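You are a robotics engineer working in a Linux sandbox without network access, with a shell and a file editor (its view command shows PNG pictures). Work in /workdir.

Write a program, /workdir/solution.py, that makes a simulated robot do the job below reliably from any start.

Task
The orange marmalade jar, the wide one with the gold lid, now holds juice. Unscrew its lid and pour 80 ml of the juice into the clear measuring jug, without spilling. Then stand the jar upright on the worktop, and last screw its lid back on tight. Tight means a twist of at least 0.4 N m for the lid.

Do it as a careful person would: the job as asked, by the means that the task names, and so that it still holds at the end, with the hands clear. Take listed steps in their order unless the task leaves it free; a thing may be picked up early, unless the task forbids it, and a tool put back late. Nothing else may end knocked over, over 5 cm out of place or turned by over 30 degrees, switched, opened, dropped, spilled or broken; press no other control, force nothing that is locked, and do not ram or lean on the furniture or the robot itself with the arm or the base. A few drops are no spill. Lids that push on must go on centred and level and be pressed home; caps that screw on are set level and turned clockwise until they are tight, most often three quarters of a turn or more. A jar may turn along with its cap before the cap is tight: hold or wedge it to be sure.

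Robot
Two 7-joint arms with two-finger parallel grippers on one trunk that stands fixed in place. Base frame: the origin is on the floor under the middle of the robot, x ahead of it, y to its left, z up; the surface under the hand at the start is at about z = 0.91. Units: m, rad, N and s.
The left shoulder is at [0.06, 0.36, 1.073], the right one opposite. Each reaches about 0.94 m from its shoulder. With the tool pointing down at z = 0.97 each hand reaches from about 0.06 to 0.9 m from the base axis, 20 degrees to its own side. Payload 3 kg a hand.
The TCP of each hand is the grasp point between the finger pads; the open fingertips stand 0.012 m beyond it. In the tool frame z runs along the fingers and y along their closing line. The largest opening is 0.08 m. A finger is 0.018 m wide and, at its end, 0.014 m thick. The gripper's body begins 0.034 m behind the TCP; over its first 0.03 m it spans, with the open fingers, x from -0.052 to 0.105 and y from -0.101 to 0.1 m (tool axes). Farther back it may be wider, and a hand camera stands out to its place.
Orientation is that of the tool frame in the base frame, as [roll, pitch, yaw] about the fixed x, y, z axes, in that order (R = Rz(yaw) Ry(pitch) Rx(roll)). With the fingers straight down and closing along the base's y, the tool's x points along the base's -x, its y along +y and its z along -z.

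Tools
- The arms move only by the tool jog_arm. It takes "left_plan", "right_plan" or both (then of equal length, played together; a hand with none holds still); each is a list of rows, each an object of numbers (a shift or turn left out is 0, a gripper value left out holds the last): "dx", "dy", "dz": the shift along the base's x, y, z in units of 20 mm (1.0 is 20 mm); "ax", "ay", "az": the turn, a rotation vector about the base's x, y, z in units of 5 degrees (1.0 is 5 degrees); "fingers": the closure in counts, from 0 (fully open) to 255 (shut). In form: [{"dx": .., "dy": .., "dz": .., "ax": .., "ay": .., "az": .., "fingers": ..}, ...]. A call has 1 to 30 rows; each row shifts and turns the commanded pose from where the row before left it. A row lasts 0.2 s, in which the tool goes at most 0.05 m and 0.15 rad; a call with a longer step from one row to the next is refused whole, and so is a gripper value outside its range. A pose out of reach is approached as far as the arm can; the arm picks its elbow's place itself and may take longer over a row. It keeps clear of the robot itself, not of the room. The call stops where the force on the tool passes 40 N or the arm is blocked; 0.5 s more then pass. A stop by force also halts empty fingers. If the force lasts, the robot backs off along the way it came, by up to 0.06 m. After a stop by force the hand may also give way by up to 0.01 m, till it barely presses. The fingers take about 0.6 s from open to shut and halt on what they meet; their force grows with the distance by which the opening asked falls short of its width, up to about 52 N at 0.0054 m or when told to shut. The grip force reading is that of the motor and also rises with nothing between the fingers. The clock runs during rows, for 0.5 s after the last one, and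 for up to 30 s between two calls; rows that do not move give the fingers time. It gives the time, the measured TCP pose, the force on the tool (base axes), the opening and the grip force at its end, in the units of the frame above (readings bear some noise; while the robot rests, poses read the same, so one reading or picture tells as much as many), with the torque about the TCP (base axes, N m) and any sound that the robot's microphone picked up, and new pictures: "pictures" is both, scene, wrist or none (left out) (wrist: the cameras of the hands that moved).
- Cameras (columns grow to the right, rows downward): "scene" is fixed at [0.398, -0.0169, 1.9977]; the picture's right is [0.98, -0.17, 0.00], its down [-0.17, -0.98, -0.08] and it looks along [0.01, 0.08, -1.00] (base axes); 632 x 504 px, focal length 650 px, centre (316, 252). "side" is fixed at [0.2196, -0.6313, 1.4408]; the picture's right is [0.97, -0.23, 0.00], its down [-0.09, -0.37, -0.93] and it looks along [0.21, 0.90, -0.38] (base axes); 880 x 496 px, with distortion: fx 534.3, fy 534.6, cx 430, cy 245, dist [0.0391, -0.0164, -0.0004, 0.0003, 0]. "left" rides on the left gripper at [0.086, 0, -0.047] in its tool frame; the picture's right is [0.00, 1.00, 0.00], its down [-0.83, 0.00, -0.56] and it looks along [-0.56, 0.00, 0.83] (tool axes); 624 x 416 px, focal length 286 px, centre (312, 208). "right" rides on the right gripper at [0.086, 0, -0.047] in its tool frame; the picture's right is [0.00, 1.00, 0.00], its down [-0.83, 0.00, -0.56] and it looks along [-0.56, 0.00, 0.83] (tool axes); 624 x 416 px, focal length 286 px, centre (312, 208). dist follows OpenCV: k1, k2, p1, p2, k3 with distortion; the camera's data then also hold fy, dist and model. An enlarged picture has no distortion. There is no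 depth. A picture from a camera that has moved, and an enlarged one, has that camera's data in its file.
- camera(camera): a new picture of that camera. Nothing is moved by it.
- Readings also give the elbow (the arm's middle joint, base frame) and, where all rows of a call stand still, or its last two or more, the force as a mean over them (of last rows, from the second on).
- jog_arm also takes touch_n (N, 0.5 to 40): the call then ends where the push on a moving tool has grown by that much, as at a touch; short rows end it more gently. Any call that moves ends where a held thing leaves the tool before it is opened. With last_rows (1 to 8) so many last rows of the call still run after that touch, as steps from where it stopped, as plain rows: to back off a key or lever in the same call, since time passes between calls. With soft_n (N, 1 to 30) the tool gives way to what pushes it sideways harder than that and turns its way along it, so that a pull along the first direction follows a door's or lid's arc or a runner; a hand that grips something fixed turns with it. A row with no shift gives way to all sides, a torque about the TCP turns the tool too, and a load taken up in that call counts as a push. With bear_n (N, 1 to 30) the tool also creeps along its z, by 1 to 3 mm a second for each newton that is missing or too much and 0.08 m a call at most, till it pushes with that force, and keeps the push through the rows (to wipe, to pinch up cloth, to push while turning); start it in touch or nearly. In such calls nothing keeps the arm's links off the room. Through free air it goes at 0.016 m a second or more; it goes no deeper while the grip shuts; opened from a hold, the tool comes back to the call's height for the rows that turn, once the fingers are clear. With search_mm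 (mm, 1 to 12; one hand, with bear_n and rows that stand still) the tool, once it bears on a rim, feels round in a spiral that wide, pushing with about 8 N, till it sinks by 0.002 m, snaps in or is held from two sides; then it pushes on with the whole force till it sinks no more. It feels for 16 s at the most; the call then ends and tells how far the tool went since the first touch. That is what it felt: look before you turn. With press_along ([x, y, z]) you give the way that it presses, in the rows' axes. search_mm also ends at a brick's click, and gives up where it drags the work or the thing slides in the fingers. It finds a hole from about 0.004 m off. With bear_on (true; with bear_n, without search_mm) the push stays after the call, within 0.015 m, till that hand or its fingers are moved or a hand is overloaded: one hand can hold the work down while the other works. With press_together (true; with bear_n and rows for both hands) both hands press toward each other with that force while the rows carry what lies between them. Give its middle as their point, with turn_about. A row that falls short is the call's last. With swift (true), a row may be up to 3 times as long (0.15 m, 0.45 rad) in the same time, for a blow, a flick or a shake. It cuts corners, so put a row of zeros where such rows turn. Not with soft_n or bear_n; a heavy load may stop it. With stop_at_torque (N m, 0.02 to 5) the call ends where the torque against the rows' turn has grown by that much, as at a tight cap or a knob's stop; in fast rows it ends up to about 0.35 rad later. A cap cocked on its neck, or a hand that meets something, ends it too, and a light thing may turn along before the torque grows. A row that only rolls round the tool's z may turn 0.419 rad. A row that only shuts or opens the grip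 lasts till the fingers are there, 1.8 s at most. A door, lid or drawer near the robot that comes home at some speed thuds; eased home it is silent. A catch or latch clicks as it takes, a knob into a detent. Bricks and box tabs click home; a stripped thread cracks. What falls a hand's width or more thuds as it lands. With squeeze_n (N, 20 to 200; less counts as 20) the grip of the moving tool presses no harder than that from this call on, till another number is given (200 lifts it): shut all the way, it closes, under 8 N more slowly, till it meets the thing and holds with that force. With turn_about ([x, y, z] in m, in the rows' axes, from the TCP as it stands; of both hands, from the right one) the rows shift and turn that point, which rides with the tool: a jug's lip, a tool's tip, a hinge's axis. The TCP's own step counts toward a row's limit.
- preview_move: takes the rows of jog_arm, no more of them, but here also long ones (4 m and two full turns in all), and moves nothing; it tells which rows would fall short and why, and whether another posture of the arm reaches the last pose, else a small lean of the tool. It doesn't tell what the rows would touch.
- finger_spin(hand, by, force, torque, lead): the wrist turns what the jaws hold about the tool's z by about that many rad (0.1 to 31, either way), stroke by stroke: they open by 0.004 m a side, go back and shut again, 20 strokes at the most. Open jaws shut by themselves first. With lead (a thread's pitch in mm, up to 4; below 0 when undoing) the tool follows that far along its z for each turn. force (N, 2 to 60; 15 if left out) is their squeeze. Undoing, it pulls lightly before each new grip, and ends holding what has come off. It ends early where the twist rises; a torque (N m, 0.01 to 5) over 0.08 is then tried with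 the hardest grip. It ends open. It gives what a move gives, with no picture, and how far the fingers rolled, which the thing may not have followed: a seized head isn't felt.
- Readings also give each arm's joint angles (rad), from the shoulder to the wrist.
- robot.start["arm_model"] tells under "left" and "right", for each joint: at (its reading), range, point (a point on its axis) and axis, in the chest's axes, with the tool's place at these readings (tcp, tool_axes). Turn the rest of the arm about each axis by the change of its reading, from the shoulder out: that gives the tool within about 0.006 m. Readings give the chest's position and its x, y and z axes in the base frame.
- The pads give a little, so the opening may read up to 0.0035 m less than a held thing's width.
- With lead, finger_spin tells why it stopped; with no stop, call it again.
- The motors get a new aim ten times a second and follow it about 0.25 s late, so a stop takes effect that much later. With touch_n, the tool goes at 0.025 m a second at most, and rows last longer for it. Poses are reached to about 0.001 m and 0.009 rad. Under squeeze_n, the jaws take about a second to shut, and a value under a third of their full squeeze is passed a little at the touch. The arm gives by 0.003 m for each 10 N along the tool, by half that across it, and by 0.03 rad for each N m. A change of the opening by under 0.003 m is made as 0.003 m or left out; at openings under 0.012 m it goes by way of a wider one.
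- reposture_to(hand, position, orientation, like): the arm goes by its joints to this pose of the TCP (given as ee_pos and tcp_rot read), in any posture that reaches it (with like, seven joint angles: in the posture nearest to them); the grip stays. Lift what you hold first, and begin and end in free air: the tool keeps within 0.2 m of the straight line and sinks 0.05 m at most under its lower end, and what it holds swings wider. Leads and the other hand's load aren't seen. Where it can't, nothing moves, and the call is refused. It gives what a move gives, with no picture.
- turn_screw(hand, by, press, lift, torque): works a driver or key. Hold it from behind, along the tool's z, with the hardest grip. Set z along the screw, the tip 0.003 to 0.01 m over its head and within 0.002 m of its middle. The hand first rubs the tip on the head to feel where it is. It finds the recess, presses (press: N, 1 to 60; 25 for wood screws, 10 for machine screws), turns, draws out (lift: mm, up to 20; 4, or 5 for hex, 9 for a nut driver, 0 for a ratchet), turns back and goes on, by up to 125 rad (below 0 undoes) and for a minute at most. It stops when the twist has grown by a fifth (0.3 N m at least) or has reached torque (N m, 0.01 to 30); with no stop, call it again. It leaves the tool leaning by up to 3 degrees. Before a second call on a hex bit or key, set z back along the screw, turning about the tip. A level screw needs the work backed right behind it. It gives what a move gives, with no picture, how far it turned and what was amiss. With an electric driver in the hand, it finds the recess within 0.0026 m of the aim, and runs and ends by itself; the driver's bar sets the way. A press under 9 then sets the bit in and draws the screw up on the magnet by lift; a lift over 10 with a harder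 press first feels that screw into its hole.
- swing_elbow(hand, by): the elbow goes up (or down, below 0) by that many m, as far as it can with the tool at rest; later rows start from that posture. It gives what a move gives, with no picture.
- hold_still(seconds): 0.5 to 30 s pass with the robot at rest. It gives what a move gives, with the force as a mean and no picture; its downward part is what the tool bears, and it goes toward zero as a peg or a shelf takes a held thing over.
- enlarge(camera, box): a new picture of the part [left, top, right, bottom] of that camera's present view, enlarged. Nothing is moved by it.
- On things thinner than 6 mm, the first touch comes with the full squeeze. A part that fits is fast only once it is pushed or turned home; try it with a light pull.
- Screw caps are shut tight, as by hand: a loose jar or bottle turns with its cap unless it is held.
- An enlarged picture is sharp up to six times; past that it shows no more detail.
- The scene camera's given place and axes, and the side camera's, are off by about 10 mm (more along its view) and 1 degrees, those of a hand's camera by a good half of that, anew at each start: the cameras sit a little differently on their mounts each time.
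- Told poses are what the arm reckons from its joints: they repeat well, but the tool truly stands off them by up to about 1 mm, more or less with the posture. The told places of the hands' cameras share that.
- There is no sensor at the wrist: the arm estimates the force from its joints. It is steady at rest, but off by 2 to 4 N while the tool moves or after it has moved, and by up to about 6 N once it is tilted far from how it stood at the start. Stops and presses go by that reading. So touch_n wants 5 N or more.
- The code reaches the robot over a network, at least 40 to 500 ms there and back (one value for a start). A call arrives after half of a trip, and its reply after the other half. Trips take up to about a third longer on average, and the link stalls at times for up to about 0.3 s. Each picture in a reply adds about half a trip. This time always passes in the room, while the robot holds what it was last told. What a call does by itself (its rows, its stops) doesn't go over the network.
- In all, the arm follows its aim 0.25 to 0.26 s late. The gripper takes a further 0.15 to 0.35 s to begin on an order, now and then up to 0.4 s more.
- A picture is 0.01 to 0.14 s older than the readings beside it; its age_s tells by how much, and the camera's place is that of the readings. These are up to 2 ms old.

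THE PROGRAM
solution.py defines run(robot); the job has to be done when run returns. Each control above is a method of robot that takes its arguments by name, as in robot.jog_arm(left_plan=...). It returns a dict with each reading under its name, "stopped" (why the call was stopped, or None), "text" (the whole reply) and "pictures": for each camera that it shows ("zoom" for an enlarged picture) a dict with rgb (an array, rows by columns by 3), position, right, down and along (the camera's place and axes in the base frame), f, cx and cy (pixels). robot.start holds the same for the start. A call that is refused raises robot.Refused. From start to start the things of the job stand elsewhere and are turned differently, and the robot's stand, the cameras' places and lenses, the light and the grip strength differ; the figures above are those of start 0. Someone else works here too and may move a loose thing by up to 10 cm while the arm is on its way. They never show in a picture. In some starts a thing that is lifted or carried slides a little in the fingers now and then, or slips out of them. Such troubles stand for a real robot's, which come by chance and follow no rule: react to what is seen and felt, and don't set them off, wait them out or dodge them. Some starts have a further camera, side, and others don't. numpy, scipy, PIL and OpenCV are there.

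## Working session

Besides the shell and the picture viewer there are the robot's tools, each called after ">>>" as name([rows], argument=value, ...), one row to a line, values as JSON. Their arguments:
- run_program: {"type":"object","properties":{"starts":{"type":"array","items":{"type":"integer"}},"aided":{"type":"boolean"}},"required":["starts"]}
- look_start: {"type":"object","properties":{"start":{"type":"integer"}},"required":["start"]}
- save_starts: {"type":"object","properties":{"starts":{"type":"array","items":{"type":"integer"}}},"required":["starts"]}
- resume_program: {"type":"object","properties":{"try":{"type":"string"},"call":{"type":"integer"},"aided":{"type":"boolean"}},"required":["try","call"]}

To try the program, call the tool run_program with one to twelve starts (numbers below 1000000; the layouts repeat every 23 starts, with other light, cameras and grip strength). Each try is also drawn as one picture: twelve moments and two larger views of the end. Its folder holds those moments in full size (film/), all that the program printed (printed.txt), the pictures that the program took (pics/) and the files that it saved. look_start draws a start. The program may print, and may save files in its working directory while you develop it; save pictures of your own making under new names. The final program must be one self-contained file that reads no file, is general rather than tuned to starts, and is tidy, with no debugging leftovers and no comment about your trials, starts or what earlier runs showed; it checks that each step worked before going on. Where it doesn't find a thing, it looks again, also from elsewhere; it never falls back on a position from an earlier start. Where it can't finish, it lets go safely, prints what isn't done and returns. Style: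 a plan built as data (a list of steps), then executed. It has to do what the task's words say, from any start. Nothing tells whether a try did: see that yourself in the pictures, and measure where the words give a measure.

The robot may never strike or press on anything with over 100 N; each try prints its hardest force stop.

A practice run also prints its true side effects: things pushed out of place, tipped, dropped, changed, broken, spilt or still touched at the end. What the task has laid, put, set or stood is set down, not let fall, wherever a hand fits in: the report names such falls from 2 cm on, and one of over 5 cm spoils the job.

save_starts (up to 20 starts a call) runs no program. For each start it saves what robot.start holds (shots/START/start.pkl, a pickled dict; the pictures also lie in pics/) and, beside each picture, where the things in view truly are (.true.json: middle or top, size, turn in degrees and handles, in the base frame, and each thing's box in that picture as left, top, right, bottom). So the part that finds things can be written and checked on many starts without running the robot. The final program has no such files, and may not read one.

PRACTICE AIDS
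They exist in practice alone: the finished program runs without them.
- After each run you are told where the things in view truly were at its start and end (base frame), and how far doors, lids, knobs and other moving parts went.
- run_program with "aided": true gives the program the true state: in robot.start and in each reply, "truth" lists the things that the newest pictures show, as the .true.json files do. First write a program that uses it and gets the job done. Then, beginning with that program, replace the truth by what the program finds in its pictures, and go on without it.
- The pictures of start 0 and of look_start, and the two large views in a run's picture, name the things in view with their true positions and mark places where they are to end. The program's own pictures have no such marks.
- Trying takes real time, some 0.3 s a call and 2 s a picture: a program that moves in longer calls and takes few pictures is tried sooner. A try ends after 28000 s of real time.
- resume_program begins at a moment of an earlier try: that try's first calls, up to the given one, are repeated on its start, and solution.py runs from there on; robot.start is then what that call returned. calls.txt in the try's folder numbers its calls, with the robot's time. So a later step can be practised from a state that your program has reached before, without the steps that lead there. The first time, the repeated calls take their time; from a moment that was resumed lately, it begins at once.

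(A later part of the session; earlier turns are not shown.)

View /tmp/m_scene0.png

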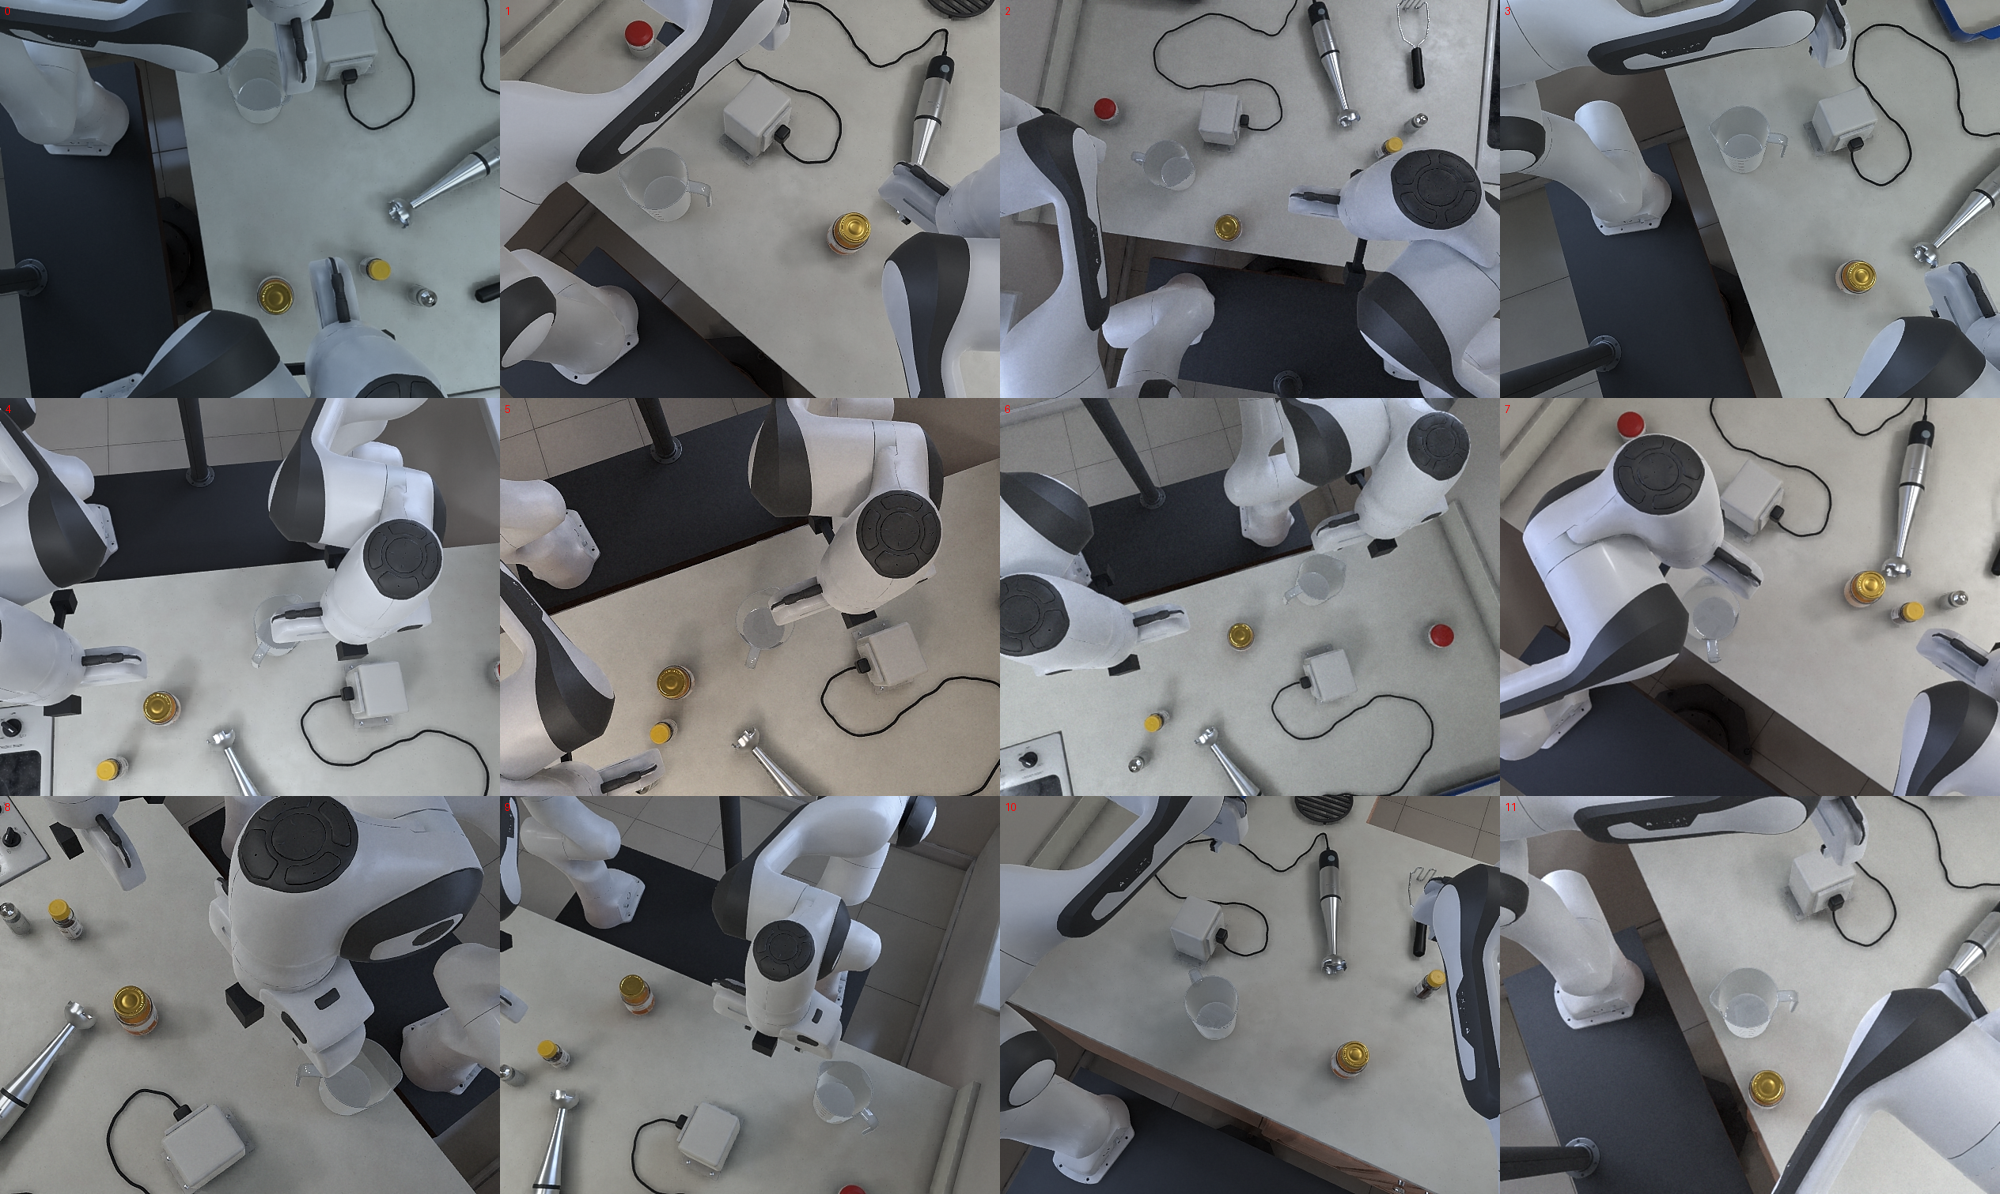

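View /tmp/m_scene1.png

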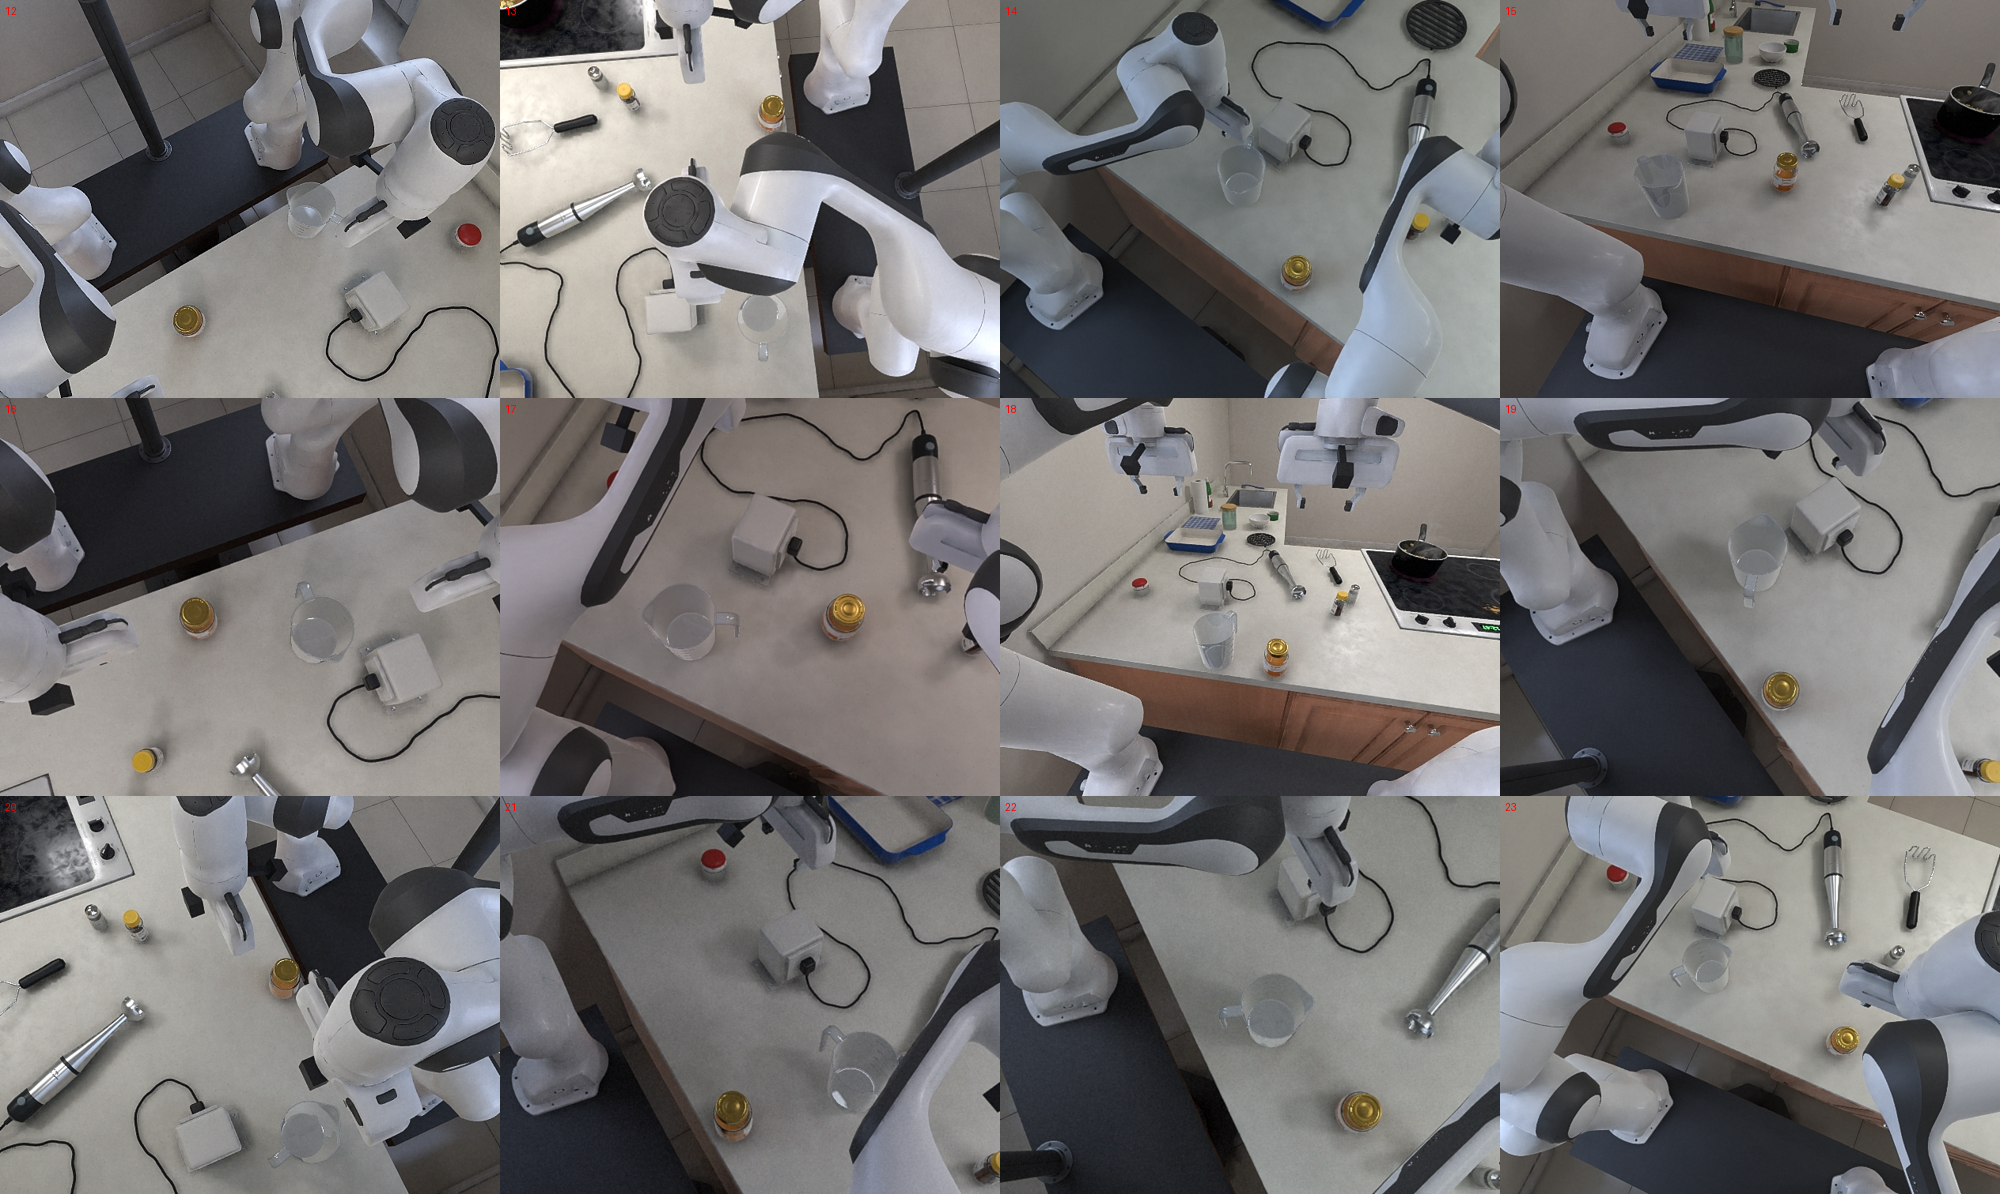

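View /tmp/m_side0.png

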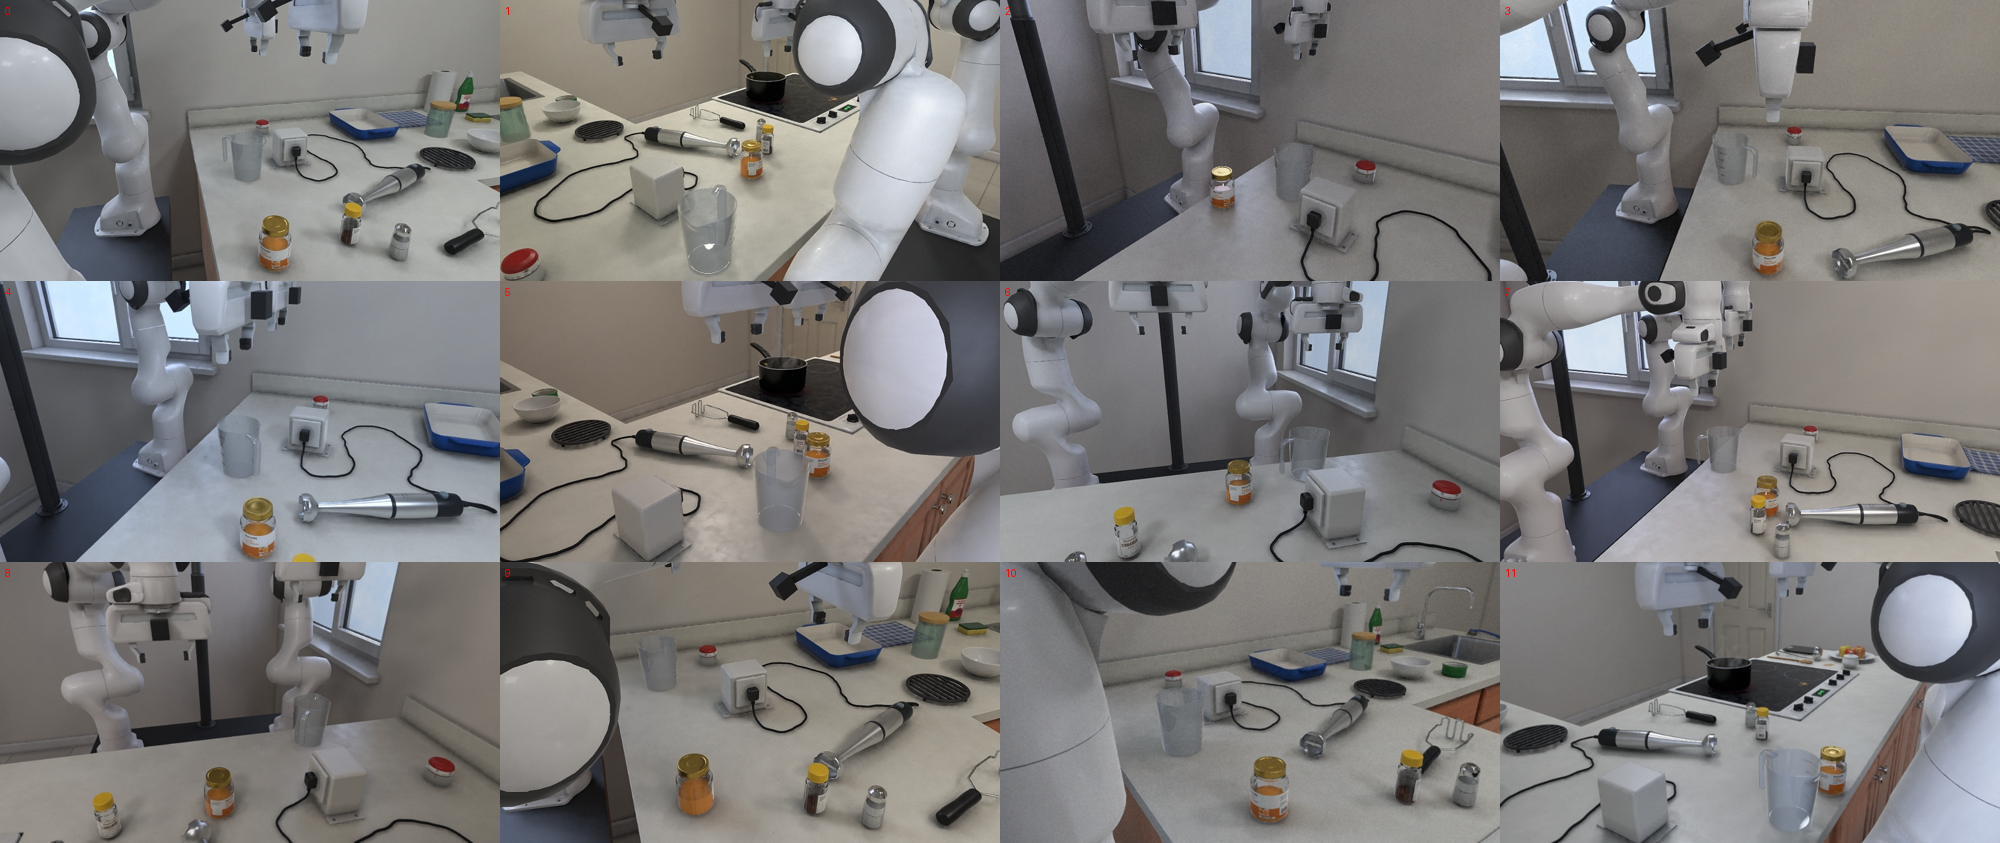

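```bash
mkdir -p /workdir/dev; cd /workdir/dev; cat > base.py <<'E'
import math, pickle
import numpy as np
import cv2
from scipy.spatial.transform import Rotation as Rot

def rpy(R): return Rot.from_matrix(R).as_euler('xyz').tolist()
def mat(r): return Rot.from_euler('xyz', r).as_matrix()
def rotv(v): return Rot.from_rotvec(v).as_matrix()
def Rz(a): return rotv([0,0,a])
def Ry(a): return rotv([0,a,0])
def side_R(yaw, pitch=0.0):
    # tool z horizontal along yaw, pitched down by pitch; tool x up
    B=np.array([[0,0,1],[0,-1,0],[1,0,0.]])
    return Rz(yaw)@Ry(pitch)@B
def down_R(yaw): return side_R(yaw+math.pi, math.pi/2)

class Bot:
    def __init__(s, robot):
        s.r=robot; s.last=robot.start
    def pos(s,h): return np.array(s.last[h+'_ee_pos'])
    def R(s,h): return mat(s.last[h+'_tcp_rot'])
    def q(s,h): return np.array(s.last[h+'_joint angles'])
    def call(s,name,**k):
        o=getattr(s.r,name)(**k)
        if 'left_ee_pos' in o and 'right_ee_pos' in o: s.last=o
        else: s.last={**s.last,**o}
        return o
    def rows(s,h,p,R,step=0.04,astep=0.12,p0=None,R0=None,n=None):
        p0=s.pos(h) if p0 is None else p0; R0=s.R(h) if R0 is None else R0
        d=np.array(p)-p0; w=Rot.from_matrix(R@R0.T).as_rotvec()
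        n=n or max(1,math.ceil(np.linalg.norm(d)/step),math.ceil(np.linalg.norm(w)/astep))
        d=d/n/0.02; w=np.degrees(w)/n/5
        return [dict(dx=d[0],dy=d[1],dz=d[2],ax=w[0],ay=w[1],az=w[2]) for _ in range(n)]
    def go(s,h,p,R=None,step=0.04,astep=0.12,**k):
        R=s.R(h) if R is None else R
        rows=s.rows(h,p,R,step,astep)
        while rows:
            o=s.call('jog_arm',**{h+'_plan':rows[:30]},**k); rows=rows[30:]
            if o['stopped']: break
        e=np.linalg.norm(s.pos(h)-p); a=np.linalg.norm(Rot.from_matrix(R@s.R(h).T).as_rotvec())
        print('go',h,np.round(p,4),'err %.4f %.3f'%(e,a),'stop',o['stopped'],'q',s.q(h),'F',s.last[h+'_ft_force'],s.last[h+'_ft_torque'])
        return o
    def grip(s,h,c,**k):
        o=s.call('jog_arm',**{h+'_plan':[dict(fingers=c)]},**k)
        print('grip',h,c,s.last[h+'_grip_width'],s.last[h+'_grasp_force'],'F',s.last[h+'_ft_force'],s.last[h+'_ft_torque'],o['stopped'])
        return o
    def pic(s,c,box=None):
        if box is None: return s.r.camera(camera=c)['pictures'][c]
        return s.r.enlarge(camera=c,box=box)['pictures']['zoom']
E
cat > e1.py <<'E'
def run(robot):
    b=Bot(robot)
    print([k for k in robot.start], robot.start.get('truth'))
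    P=np.array([0.45,0.0,1.2])
    o=b.go('right',[0.45,-0.35,1.38])
    print(o['text'])
    RL=side_R(-math.pi/2+0.4)
    o=b.call('reposture_to',hand='left',position=P.tolist(),orientation=rpy(RL))
    print(o['text'])
    b.pic('side'); b.pic('scene')
    ax=P+0.005*RL[:,2]
    for dz in (0.08,0.065,0.052,0.045):
      for yaw in range(-180,180,30):
        Rr=down_R(math.radians(yaw))
        p=ax+[0,0,dz]
        rows=b.rows('right',p+[0,0,0.12],Rr,n=1)+[dict(dz=-0.5)]*12
        o=robot.preview_move(right_plan=rows)
        print(dz,yaw,o['text'].replace('\n',' | ')[:400])
    # look at left hand from its side
    y=RL[:,1]
    for sgn in (1,):
        d=RL[:,2]
        Rr=side_R(math.pi/2-0.9+0.4,-0.0)
    o=b.go('right',[0.45,-0.25,1.3],down_R(-math.pi/2+0.4))
    b.pic('right')
    b.pic('side')
E
cat base.py e1.py > ../solution.py
```

```text
(no output)
```

>>> run_program(starts=[0], aided=true)

```text
start 0: the program ran to its end; ended at 16 s after 55 calls; force stops 0; side effects: none; picture: runs/003_start0/film.png
truly, at the start (base frame, m): orange marmalade jar middle [0.412, -0.117, 0.961], turned -28.0 degrees; measuring jug middle [0.439, 0.301, 0.982], turned 135.0 degrees; main worktop top [0.74, 0.236, 0.91], turned 90.0 degrees; lid middle [0.412, -0.117, 1.009], turned -28.0 degrees; blender plug middle [0.63, 0.297, 0.978], turned 0.0 degrees; lid middle [0.615, -0.098, 1.004], turned 110.0 degrees
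truly, at the end (base frame, m): orange marmalade jar middle [0.412, -0.117, 0.961], turned -28.0 degrees; measuring jug middle [0.439, 0.301, 0.982], turned 135.0 degrees; main worktop top [0.74, 0.236, 0.91], turned 90.0 degrees; lid middle [0.412, -0.117, 1.009], turned -28.0 degrees; lid middle [0.615, -0.098, 1.004], turned 110.0 degrees; spice jar middle [0.615, -0.098, 0.96], turned 110.0 degrees; blender rotor middle [0.693, 0.004, 0.942], turned to 0.0 degrees (shut 0.0, open 360.0); salt shaker middle [0.7, -0.168, 0.954], turned 90.0 degrees; blender plug middle [0.63, 0.297, 0.978], turned 0.0 degrees
truly, parts that move: blender rotor turns from 0 (shut) to 360 (open) degrees: 0 at the start, 0 to 0 on the way, 0 at the end
each
0.08 0 every row is in reach
0.08 30 every row is in reach
0.08 60 every row is in reach
0.08 90 every row is in reach
0.08 120 every row is in reach
0.08 150 every row is in reach
0.065 -180 every row is in reach
0.065 -150 right hand would fall short: row 1, 2, 3, 4, 5, 6, 7, 8, 9, 10, 11, 12, 13 (row 1: joint 7 at its end (1 is at the shoulder); short by 0.057 m and 0.436 rad; another posture of the arm reaches the last pose)
0.065 -120 right hand would fall short: row 1, 2, 3, 4, 5 (row 1: joint 7 at its end (1 is at the shoulder); short by 0.014 m and 0.087 rad; another posture of the arm reaches the last pose)
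0.065 -90 every row is in reach
0.065 -60 every row is in reach
0.065 -30 every row is in reach
0.065 0 every row is in reach
0.065 30 every row is in reach
0.065 60 every row is in reach
0.065 90 every row is in reach
0.065 120 every row is in reach
0.065 150 every row is in reach
0.052 -180 every row is in reach
0.052 -150 right hand would fall short: row 1, 2, 3, 4, 5, 6, 7, 8, 9, 10, 11, 12, 13 (row 1: joint 7 at its end (1 is at the shoulder); short by 0.054 m and 0.419 rad; another posture of the arm reaches the last pose)
0.052 -120 right hand would fall short: row 1, 2, 3, 4 (row 1: joint 7 at its end (1 is at the shoulder); short by 0.011 m and 0.07 rad; another posture of the arm reaches the last pose)
0.052 -90 every row is in reach
0.052 -60 every row is in reach
0.052 -30 every row is in reach
0.052 0 every row is in reach
0.052 30 every row is in reach
0.052 60 every row is in reach
0.052 90 every row is in reach
0.052 120 every row is in reach
0.052 150 every row is in reach
0.045 -180 every row is in reach
0.045 -150 right hand would fall short: row 1, 2, 3, 4, 5, 6, 7, 8, 9, 10, 11, 12, 13 (row 1: joint 7 at its end (1 is at the shoulder); short by 0.054 m and 0.419 rad; another posture of the arm reaches the last pose)
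0.045 -120 right hand would fall short: row 1, 2, 3 (row 1: joint 7 at its end (1 is at the shoulder); short by 0.008 m and 0.052 rad; another posture of the arm reaches the last pose)
0.045 -90 every row is in reach
0.045 -60 every row is in reach
0.045 -30 every row is in reach
0.045 0 every row is in reach
0.045 30 every row is in reach
0.045 60 every row is in reach
0.045 90 every row is in reach
0.045 120 every row is in reach
0.045 150 every row is in reach
go right [ 0.45 -0.25  1.3 ] err 0.0010 0.004 stop None q [ 0.051 -0.445  0.162  1.927  0.068  1.655  1.379] F [0.0, -1.4, 0.8] [0.15, 0.05, 0.0]
```

```bash
cd /workdir/runs/003_start0; ls . pics film; head -c 3500 printed.txt; head calls.txt
```

```text
.:
calls.txt
film
film.png
pics
printed.txt
solution.py

film:
00_0s.png
01_0s.png
02_6s.png
03_6s.png
04_6s.png
05_6s.png
06_11s.png
07_11s.png
08_16s.png
09_16s.png
10_16s.png
11_16s.png

pics:
000_left.json
000_left.png
000_right.json
000_right.png
000_scene.json
000_scene.png
000_side.json
000_side.png
004_side.json
004_side.png
005_scene.json
005_scene.png
056_right.json
056_right.png
058_side.json
058_side.png
['stopped', 'text', 't', 'left_ee_pos', 'left_tcp_rot', 'left_ft_force', 'left_ft_torque', 'left_grip_width', 'left_grasp_force', 'left_joint angles', 'left_elbow', 'right_ee_pos', 'right_tcp_rot', 'right_ft_force', 'right_ft_torque', 'right_grip_width', 'right_grasp_force', 'right_joint angles', 'right_elbow', 'chest position', 'chest axes', 'truth', 'pictures', 'arm_model'] [{'name': 'orange marmalade jar', 'centre': [0.412, -0.117, 0.961], 'size': [0.072, 0.072, 0.103], 'yaw': -28.0, 'tilt': 0, 'foot_top_z': [0.91, 1.013]}, {'name': 'measuring jug', 'centre': [0.439, 0.301, 0.982], 'size': [0.173, 0.12, 0.145], 'yaw': 135.0, 'tilt': 0, 'foot_top_z':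 [0.91, 1.055], 'handles': [[0.382, 0.358, 0.99]]}, {'name': 'main worktop', 'top': [0.74, 0.236, 0.91], 'size': [1.22, 0.92], 'yaw': 90.0}, {'name': 'lid', 'centre': [0.412, -0.117, 1.009], 'size': [0.061, 0.061, 0.014], 'yaw': -28.0, 'tilt': 0, 'foot_top_z': [1.002, 1.016]}, {'name': 'blender plug', 'centre': [0.63, 0.297, 0.978], 'size': [0.03, 0.047, 0.043], 'yaw': 0.0, 'tilt': 90, 'foot_top_z': [0.955, 1.002]}, {'name': 'lid', 'centre': [0.615, -0.098, 1.004], 'size': [0.039, 0.039, 0.018], 'yaw': 110.0, 'tilt': 0, 'foot_top_z': [0.995, 1.013]}]
go right [ 0.45 -0.35  1.38] err 0.0007 0.005 stop None q [ 0.22  -0.391 -0.136  1.663 -0.049  1.864  0.079] F [0.2, -0.6, -0.1] [0.2, 0.06, -0.03]
t: 1.8
left_ee_pos: [0.4747, 0.2575, 1.3472]
left_tcp_rot: [3.141, 0.0, 3.141]
left_ft_force: [0.3, 0.0, -0.2]
left_ft_torque: [-0.04, -0.02, 0.07]
left_grip_width: 0.0801
left_grasp_force: 0.1
left_joint angles: [0.122, -0.323, 0.091, 1.696, 0.03, 1.766, 0.215]
left_elbow: [0.037, 0.355, 1.3988]
right_ee_pos: [0.4499, -0.3505, 1.3795]
right_tcp_rot: [3.136, 0.0, 3.141]
right_ft_force: [0.2, -0.6, -0.1]
right_ft_torque: [0.2, 0.06, -0.03]
right_grip_width: 0.0801
right_grasp_force: 0.0
right_joint angles: [0.22, -0.391, -0.136, 1.663, -0.049, 1.864, 0.079]
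right_elbow: [0.0191, -0.3811, 1.3958]
right joints allow a turn about the tool's z of: [2.094, -4.887]
chest position: [0.0002, 0.0002, 1.073]
chest axes: [[1.0, -0.0001, -0.0001], [0.0001, 1.0, -0.0002], [0.0001, 0.0002, 1.0]]
t: 5.7
left_ee_pos: [0.4503, 0.0005, 1.1997]
left_tcp_rot: [-0.882, -1.571, 2.852]
left_ft_force: [-1.7, -3.0, 1.5]
left_ft_torque: [0.37, -0.19, 0.1]
left_grip_width: 0.0801
left_grasp_force: 0.0
left_joint angles: [0.712, -0.41, -0.066, 2.522, 2.288, 0.723, 0.681]
left_elbow: [0.0251, 0.397, 1.396]
right_ee_pos: [0.4499, -0.3501, 1.3794]
right_tcp_rot: [3.14, 0.0, -3.141]
right_ft_force: [0.9, -0.4, 0.6]
right_ft_torque: [-0.02, 0.32, 0.15]
right_grip_width: 0.0801
right_grasp_force: 0.2
right_joint angles: [0.22, -0.389, -0.134, 1.663, -0.051, 1.864, 0.08]
right_elbow: [0.0189, -0.3798, 1.3961]
chest position: [0.0, -0.0, 1.073]
chest axes: [[1.0, 0.0, 0.0001], [0.0, 1.0, 0.0], [-0.0001, 0.0, 1.0]]
0.08 -180 every row is in reach
0.08 -150 right hand would fall short: row 1, 2, 3, 4, 5, 6, 7, 8, 9, 10, 11, 12, 13 (row 1: joint 7 at its end (1 is at the shoulder); short by 0.06 m and 0.454 rad; another posture of the arm reaches the last pose)
0.08 -120 right hand would fall short: row 1, 2, 3, 4, 5, 6, 7 (row 1: joint 7 at its end (1 is at the shoulder); short by 0.02 m and 0.122 rad; another posture of the arm reache1 1.8 s jog_arm
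2 5.7 s reposture_to
3 5.8 s camera
4 6.0 s camera
5 6.2 s preview_move
6 6.3 s preview_move
7 6.5 s preview_move
8 6.7 s preview_move
9 6.8 s preview_move
10 6.9 s preview_move
```

View /workdir/runs/003_start0/film.png

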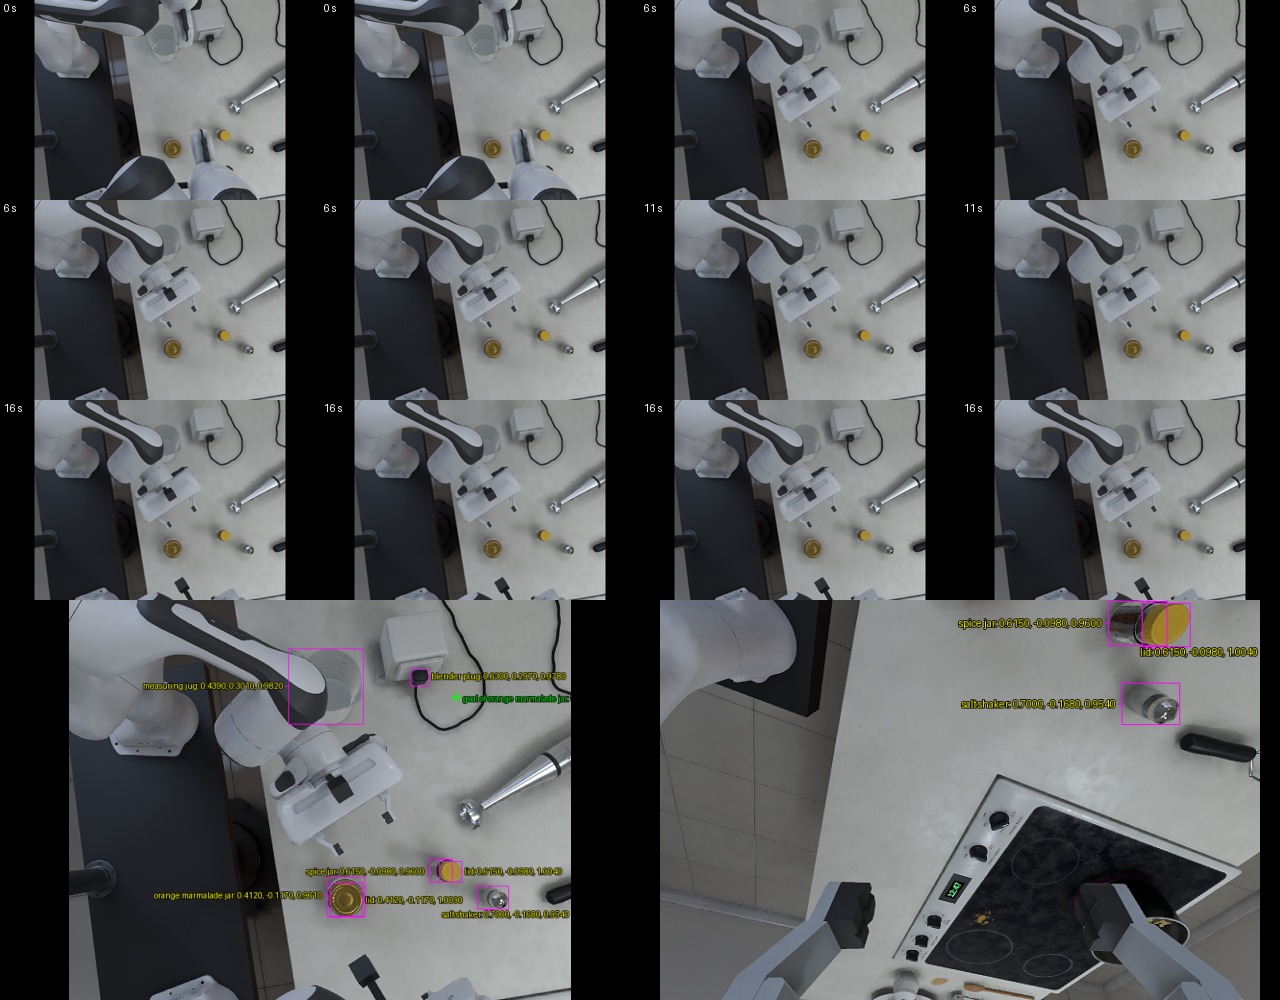

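View /workdir/runs/003_start0/pics/004_side.png

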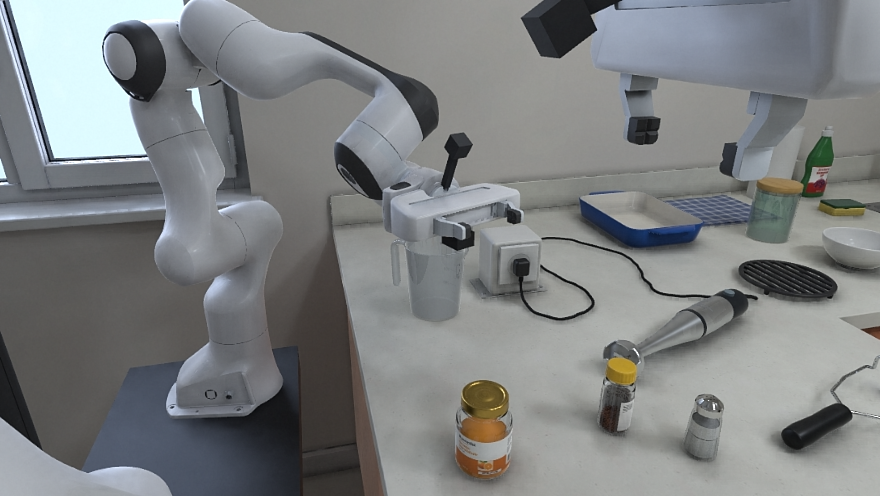

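```bash
cd /workdir/dev; sed -i '1i import warnings; warnings.simplefilter("ignore")' base.py; cat > e2.py <<'E'
def look_R(along, down_hint):
    a=np.array(along,float); a/=np.linalg.norm(a)
    d=np.array(down_hint,float); d-=a*(d@a); d/=np.linalg.norm(d)
    r=np.cross(d,a)
    C=np.array([[0,1,0],[-0.827,0,-0.562],[-0.562,0,0.827]]).T
    return np.array([r,d,a]).T@C.T
def run(robot):
    b=Bot(robot)
    P=np.array([0.5,0.05,1.2])
    o=b.go('right',[0.45,-0.35,1.38])
    RL=side_R(0.0)
    o=b.call('reposture_to',hand='left',position=P.tolist(),orientation=rpy(RL))
    print(b.q('left'))
    Rr=look_R([0,1,0],[0,0,-1])
    c=P+[-0.06,-0.33,0.0]
    p=c-Rr@[0.086,0,-0.047]
    try:
        b.call('reposture_to',hand='right',position=p.tolist(),orientation=rpy(Rr))
        b.pic('right'); b.pic('right',[150,90,450,290])
        b.call('reposture_to',hand='right',position=[0.45,-0.35,1.38],orientation=rpy(down_R(0)))
    except robot.Refused as e: print(e)
    RL=side_R(-math.pi/2+0.4)
    o=b.call('reposture_to',hand='left',position=P.tolist(),orientation=rpy(RL))
    ax=P+0.005*RL[:,2]
    for yaw in (113,68,23,-22,-67):
        Rr=down_R(math.radians(yaw))
        b.go('right',[b.pos('right')[0],b.pos('right')[1],P[2]+0.14])
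        b.go('right',ax+[0,0,0.14],Rr)
        o=b.go('right',ax+[0,0,0.035],Rr,step=0.005,touch_n=6)
        print(yaw,b.pos('right')-ax,o['text'][:200].replace('\n','|'))
        b.pic('side',[350,60,620,260])
E
cat base.py e2.py > ../solution.py
```

```text
(no output)
```

>>> run_program(starts=[0], aided=true)

```text
start 0: the program ran to its end; ended at 52 s after 24 calls; force stops 0; side effects: none; picture: runs/004_start0/film.png
truly, at the start (base frame, m): orange marmalade jar middle [0.412, -0.117, 0.961], turned -28.0 degrees; measuring jug middle [0.439, 0.301, 0.982], turned 135.0 degrees; main worktop top [0.74, 0.236, 0.91], turned 90.0 degrees; lid middle [0.412, -0.117, 1.009], turned -28.0 degrees; blender plug middle [0.63, 0.297, 0.978], turned 0.0 degrees; lid middle [0.615, -0.098, 1.004], turned 110.0 degrees
truly, at the end (base frame, m): orange marmalade jar middle [0.412, -0.117, 0.961], turned -28.0 degrees; measuring jug middle [0.439, 0.301, 0.982], turned 135.0 degrees; main worktop top [0.74, 0.236, 0.91], turned 90.0 degrees; lid middle [0.412, -0.117, 1.009], turned -28.0 degrees; lid middle [0.615, -0.098, 1.004], turned 110.0 degrees; spice jar middle [0.615, -0.098, 0.96], turned 110.0 degrees; blender rotor middle [0.693, 0.004, 0.942], turned to 0.0 degrees (shut 0.0, open 360.0); blender plug middle [0.63, 0.297, 0.978], turned 0.0 degrees; salt shaker middle [0.7, -0.168, 0.954], turned 90.0 degrees
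truly, parts that move: blender rotor turns from 0 (shut) to 360 (open) degrees: 0 at the start, 0 to 0 on the way, 0 at the end
eft_grip_width: 0.0801|left_grasp_force: 0.1|lef
go right [0.5008 0.0461 1.34  ] err 0.0016 0.007 stop None q [ 0.649  0.297  0.133  0.967 -0.047  1.883 -0.424] F [0.2, -0.5, -0.2] [-0.01, 0.06, -0.02]
go right [0.5019 0.0454 1.34  ] err 0.0014 0.004 stop None q [ 0.696  0.295  0.068  0.967 -0.023  1.88   0.349] F [-0.2, -1.7, 0.5] [0.4, -0.01, 0.08]
go right [0.5019 0.0454 1.235 ] err 0.0715 0.003 stop stopped in row 9 (right hand): the force on the tool changed by as much as was asked (hand on the other arm); the commanded pose now lies on the row's line, as far along as the tool got q [ 0.684  0.215  0.072  1.178 -0.014  1.747  0.349] F [-0.1, -1.3, 1.3] [0.26, -0.05, 0.03]
23 [-0.00074709  0.0003053   0.1065    ] t: 34.4|left_ee_pos: [0.5001, 0.0499, 1.1989]|left_tcp_rot: [0.105, -1.562, 1.867]|left_ft_force: [-1.9, -2.1, -1.6]|left_ft_torque: [0.07, -0.54, 0.04]|left_grip_width: 0.0801|left_grasp_force: 0.1|l
go right [0.5012 0.0457 1.34  ] err 0.0003 0.003 stop None q [ 0.691  0.293  0.075  0.97  -0.024  1.876  0.351] F [0.1, -0.3, 0.3] [0.11, 0.04, -0.04]
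go right [0.5019 0.0454 1.34  ] err 0.0013 0.002 stop None q [ 0.735  0.3    0.007  0.958 -0.003  1.887  1.126] F [-1.1, -1.4, 1.0] [0.12, -0.16, -0.03]
go right [0.5019 0.0454 1.235 ] err 0.0020 0.004 stop None q [ 0.728  0.145  0.017  1.466 -0.003  1.534  1.126] F [-0.4, -0.4, 0.8] [0.16, 0.01, 0.13]
-22 [0.00045291 0.0018053  0.0343    ] t: 42.6|left_ee_pos: [0.5001, 0.0496, 1.1986]|left_tcp_rot: [0.504, -1.569, 1.468]|left_ft_force: [-1.9, -3.5, 0.5]|left_ft_torque: [0.29, -0.33, 0.15]|left_grip_width: 0.0801|left_grasp_force: 0.1|le
go right [0.5024 0.0472 1.34  ] err 0.0006 0.002 stop None q [ 0.726  0.309  0.026  0.944 -0.009  1.888  1.129] F [0.0, -1.6, 0.6] [0.19, 0.08, -0.04]
go right [0.5019 0.0454 1.34  ] err 0.0011 0.005 stop None q [ 0.771  0.286 -0.042  0.979  0.014  1.873  1.909] F [0.5, -1.0, -1.1] [0.17, 0.21, 0.0]
go right [0.5019 0.0454 1.235 ] err 0.0043 0.012 stop stopped in row 22 (right hand): the force on the tool changed by as much as was asked (hand on the other arm); the commanded pose now lies on the row's line, as far along as the tool got q [ 0.768  0.14  -0.031  1.459  0.016  1.543  1.906] F [-0.1, -0.6, 0.6] [0.28, 0.08, 0.12]
-67 [-0.00014709  0.0003053   0.0393    ] t: 51.4|left_ee_pos: [0.5003, 0.0491, 1.1972]|left_tcp_rot: [0.693, -1.569, 1.28]|left_ft_force: [0.0, -3.3, -1.0]|left_ft_torque: [0.15, -0.43, -0.08]|left_grip_width: 0.0801|left_grasp_force: 0.0|le
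```

```bash
cd /workdir/runs/004_start0; ls pics; grep -E "^-?[0-9]+ \[" printed.txt | cut -c1-60; cat > /workdir/dev/mont.py <<'E'
import sys
from PIL import Image, ImageDraw
def mont(files,out,cols=3,w=600):
    ims=[]
    for f in files:
        im=Image.open(f).convert('RGB'); im=im.resize((w,int(w*im.height/im.width)),Image.LANCZOS)
        ImageDraw.Draw(im).text((4,4),'/'.join(f.split('/')[-3:]),fill=(255,0,0)); ims.append(im)
    h=max(i.height for i in ims); rows=(len(ims)+cols-1)//cols
    M=Image.new('RGB',(w*cols,h*rows))
    for i,im in enumerate(ims): M.paste(im,((i%cols)*w,(i//cols)*h))
    M.save(out)
if __name__=='__main__':
    mont(sys.argv[3:],'/tmp/m.png',int(sys.argv[1]),int(sys.argv[2]))
E
python3 /workdir/dev/mont.py 3 560 $(ls pics/*zoom*.png); cat pics/*zoom*.json | head -c 400
```

```text
000_left.json
000_left.png
000_right.json
000_right.png
000_scene.json
000_scene.png
000_side.json
000_side.png
011_zoom.json
011_zoom.png
016_zoom.json
016_zoom.png
021_zoom.json
021_zoom.png
026_zoom.json
026_zoom.png
031_zoom.json
031_zoom.png
113 [0.00065291 0.0009053  0.0371    ] t: 20.0|left_ee_pos: 
68 [-0.00114709  0.0007053   0.0364    ] t: 28.3|left_ee_pos
23 [-0.00074709  0.0003053   0.1065    ] t: 34.4|left_ee_pos
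-22 [0.00045291 0.0018053  0.0343    ] t: 42.6|left_ee_pos: 
-67 [-0.00014709  0.0003053   0.0393    ] t: 51.4|left_ee_po
{"position": [0.2196, -0.6313, 1.4408], "right": [0.9737, -0.228, 0.0], "down": [-0.0866, -0.3697, -0.9251], "along": [0.211, 0.9007, -0.3797], "f": 1336.3, "cx": 303.5, "cy": 459.8, "age_s": 0.024}{"position": [0.2196, -0.6313, 1.4408], "right": [0.9737, -0.228, 0.0], "down": [-0.0866, -0.3697, -0.9251], "along": [0.211, 0.9007, -0.3797], "f": 1336.3, "cx": 303.5, "cy": 459.8, "age_s": 0.042}{"po
```

View /tmp/m.png

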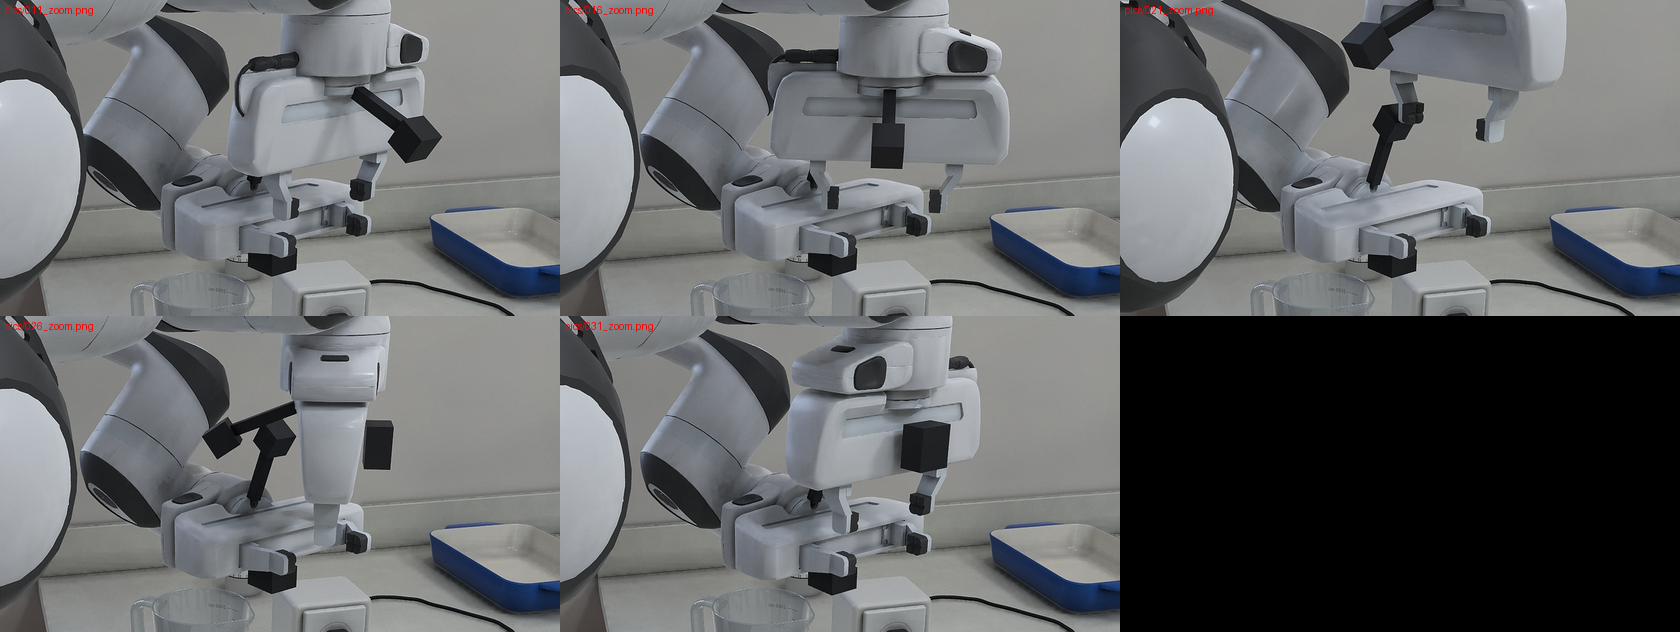

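```bash
cd /workdir/dev; cat > e3.py <<'E'
def tr(b,name,size=None):
    for t in b.last.get('truth',[]):
        if t['name']==name and (size is None or abs(t['size'][0]-size)<0.004): return t
def show(b,tag):
    o=b.r.camera(camera='side')
    for t in o['truth']:
        if 'marm' in t['name'] or 'jug' in t['name'] or (t['name']=='lid' and t['size'][0]>0.05): print('  ',tag,t)
def run(robot):
    b=Bot(robot)
    J=np.array(tr(b,'orange marmalade jar')['centre']); J[2]=0.91
    yaw=math.radians(-50)
    RL=side_R(yaw); d=RL[:,2]
    b.go('right',[0.45,-0.3,1.3])
    G=J+[0,0,0.058]-0.004*d
    b.call('reposture_to',hand='left',position=(G-0.08*d+[0,0,0.2]).tolist(),orientation=rpy(RL))
    b.go('left',G-0.08*d+[0,0,0.03],RL,step=0.02)
    b.go('left',G-0.07*d,RL,step=0.01)
    b.pic('left')
    b.go('left',G,RL,step=0.01)
    b.go('left',G,RL,step=0.01)
    b.grip('left',255)
    b.pic('left'); show(b,'held')
    y0=yaw+math.pi if False else yaw
    T=J+[0,0,0.106]
    b.go('right',T+[0,0,0.12],down_R(y0-0.7))
    b.pic('right')
    b.go('right',T+[0,0,0.03],down_R(y0-0.7),step=0.02)
    b.go('right',T,down_R(y0-0.7),step=0.01)
    b.go('right',T,down_R(y0-0.7),step=0.01)
    for k in range(5):
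        b.grip('right',255)
        if k==0: b.pic('right')
        for j in range(8 if k==0 else 2):
            n=1 if k==0 else 4
            o=b.call('jog_arm',right_plan=[dict(az=1,dz=0.002)]*(2*n))
            print(k,j,o['stopped'],b.pos('right'),'%.1f'%np.degrees(o['right_tcp_rot'][2]),o['right_ft_force'],o['right_ft_torque'],o['left_ft_torque'],o['right_grip_width'])
        show(b,k)
        z=b.pos('right')[2]
        o=b.call('jog_arm',right_plan=[dict(dz=0.05)]*3)
        print('pull',b.pos('right'),o['right_ft_force'],o['left_ft_force'],o['right_grip_width'])
        show(b,k)
        o=b.call('jog_arm',right_plan=[dict(dz=-0.05)]*3)
        if k==4: break
        b.grip('right',20)
        b.go('right',[T[0],T[1],z],down_R(y0-0.7))
    b.go('right',b.pos('right')+[0,0,0.03],step=0.005,touch_n=10)
    b.pic('left'); b.pic('right'); show(b,'end')
E
cat base.py e3.py > ../solution.py
```

```text
(no output)
```

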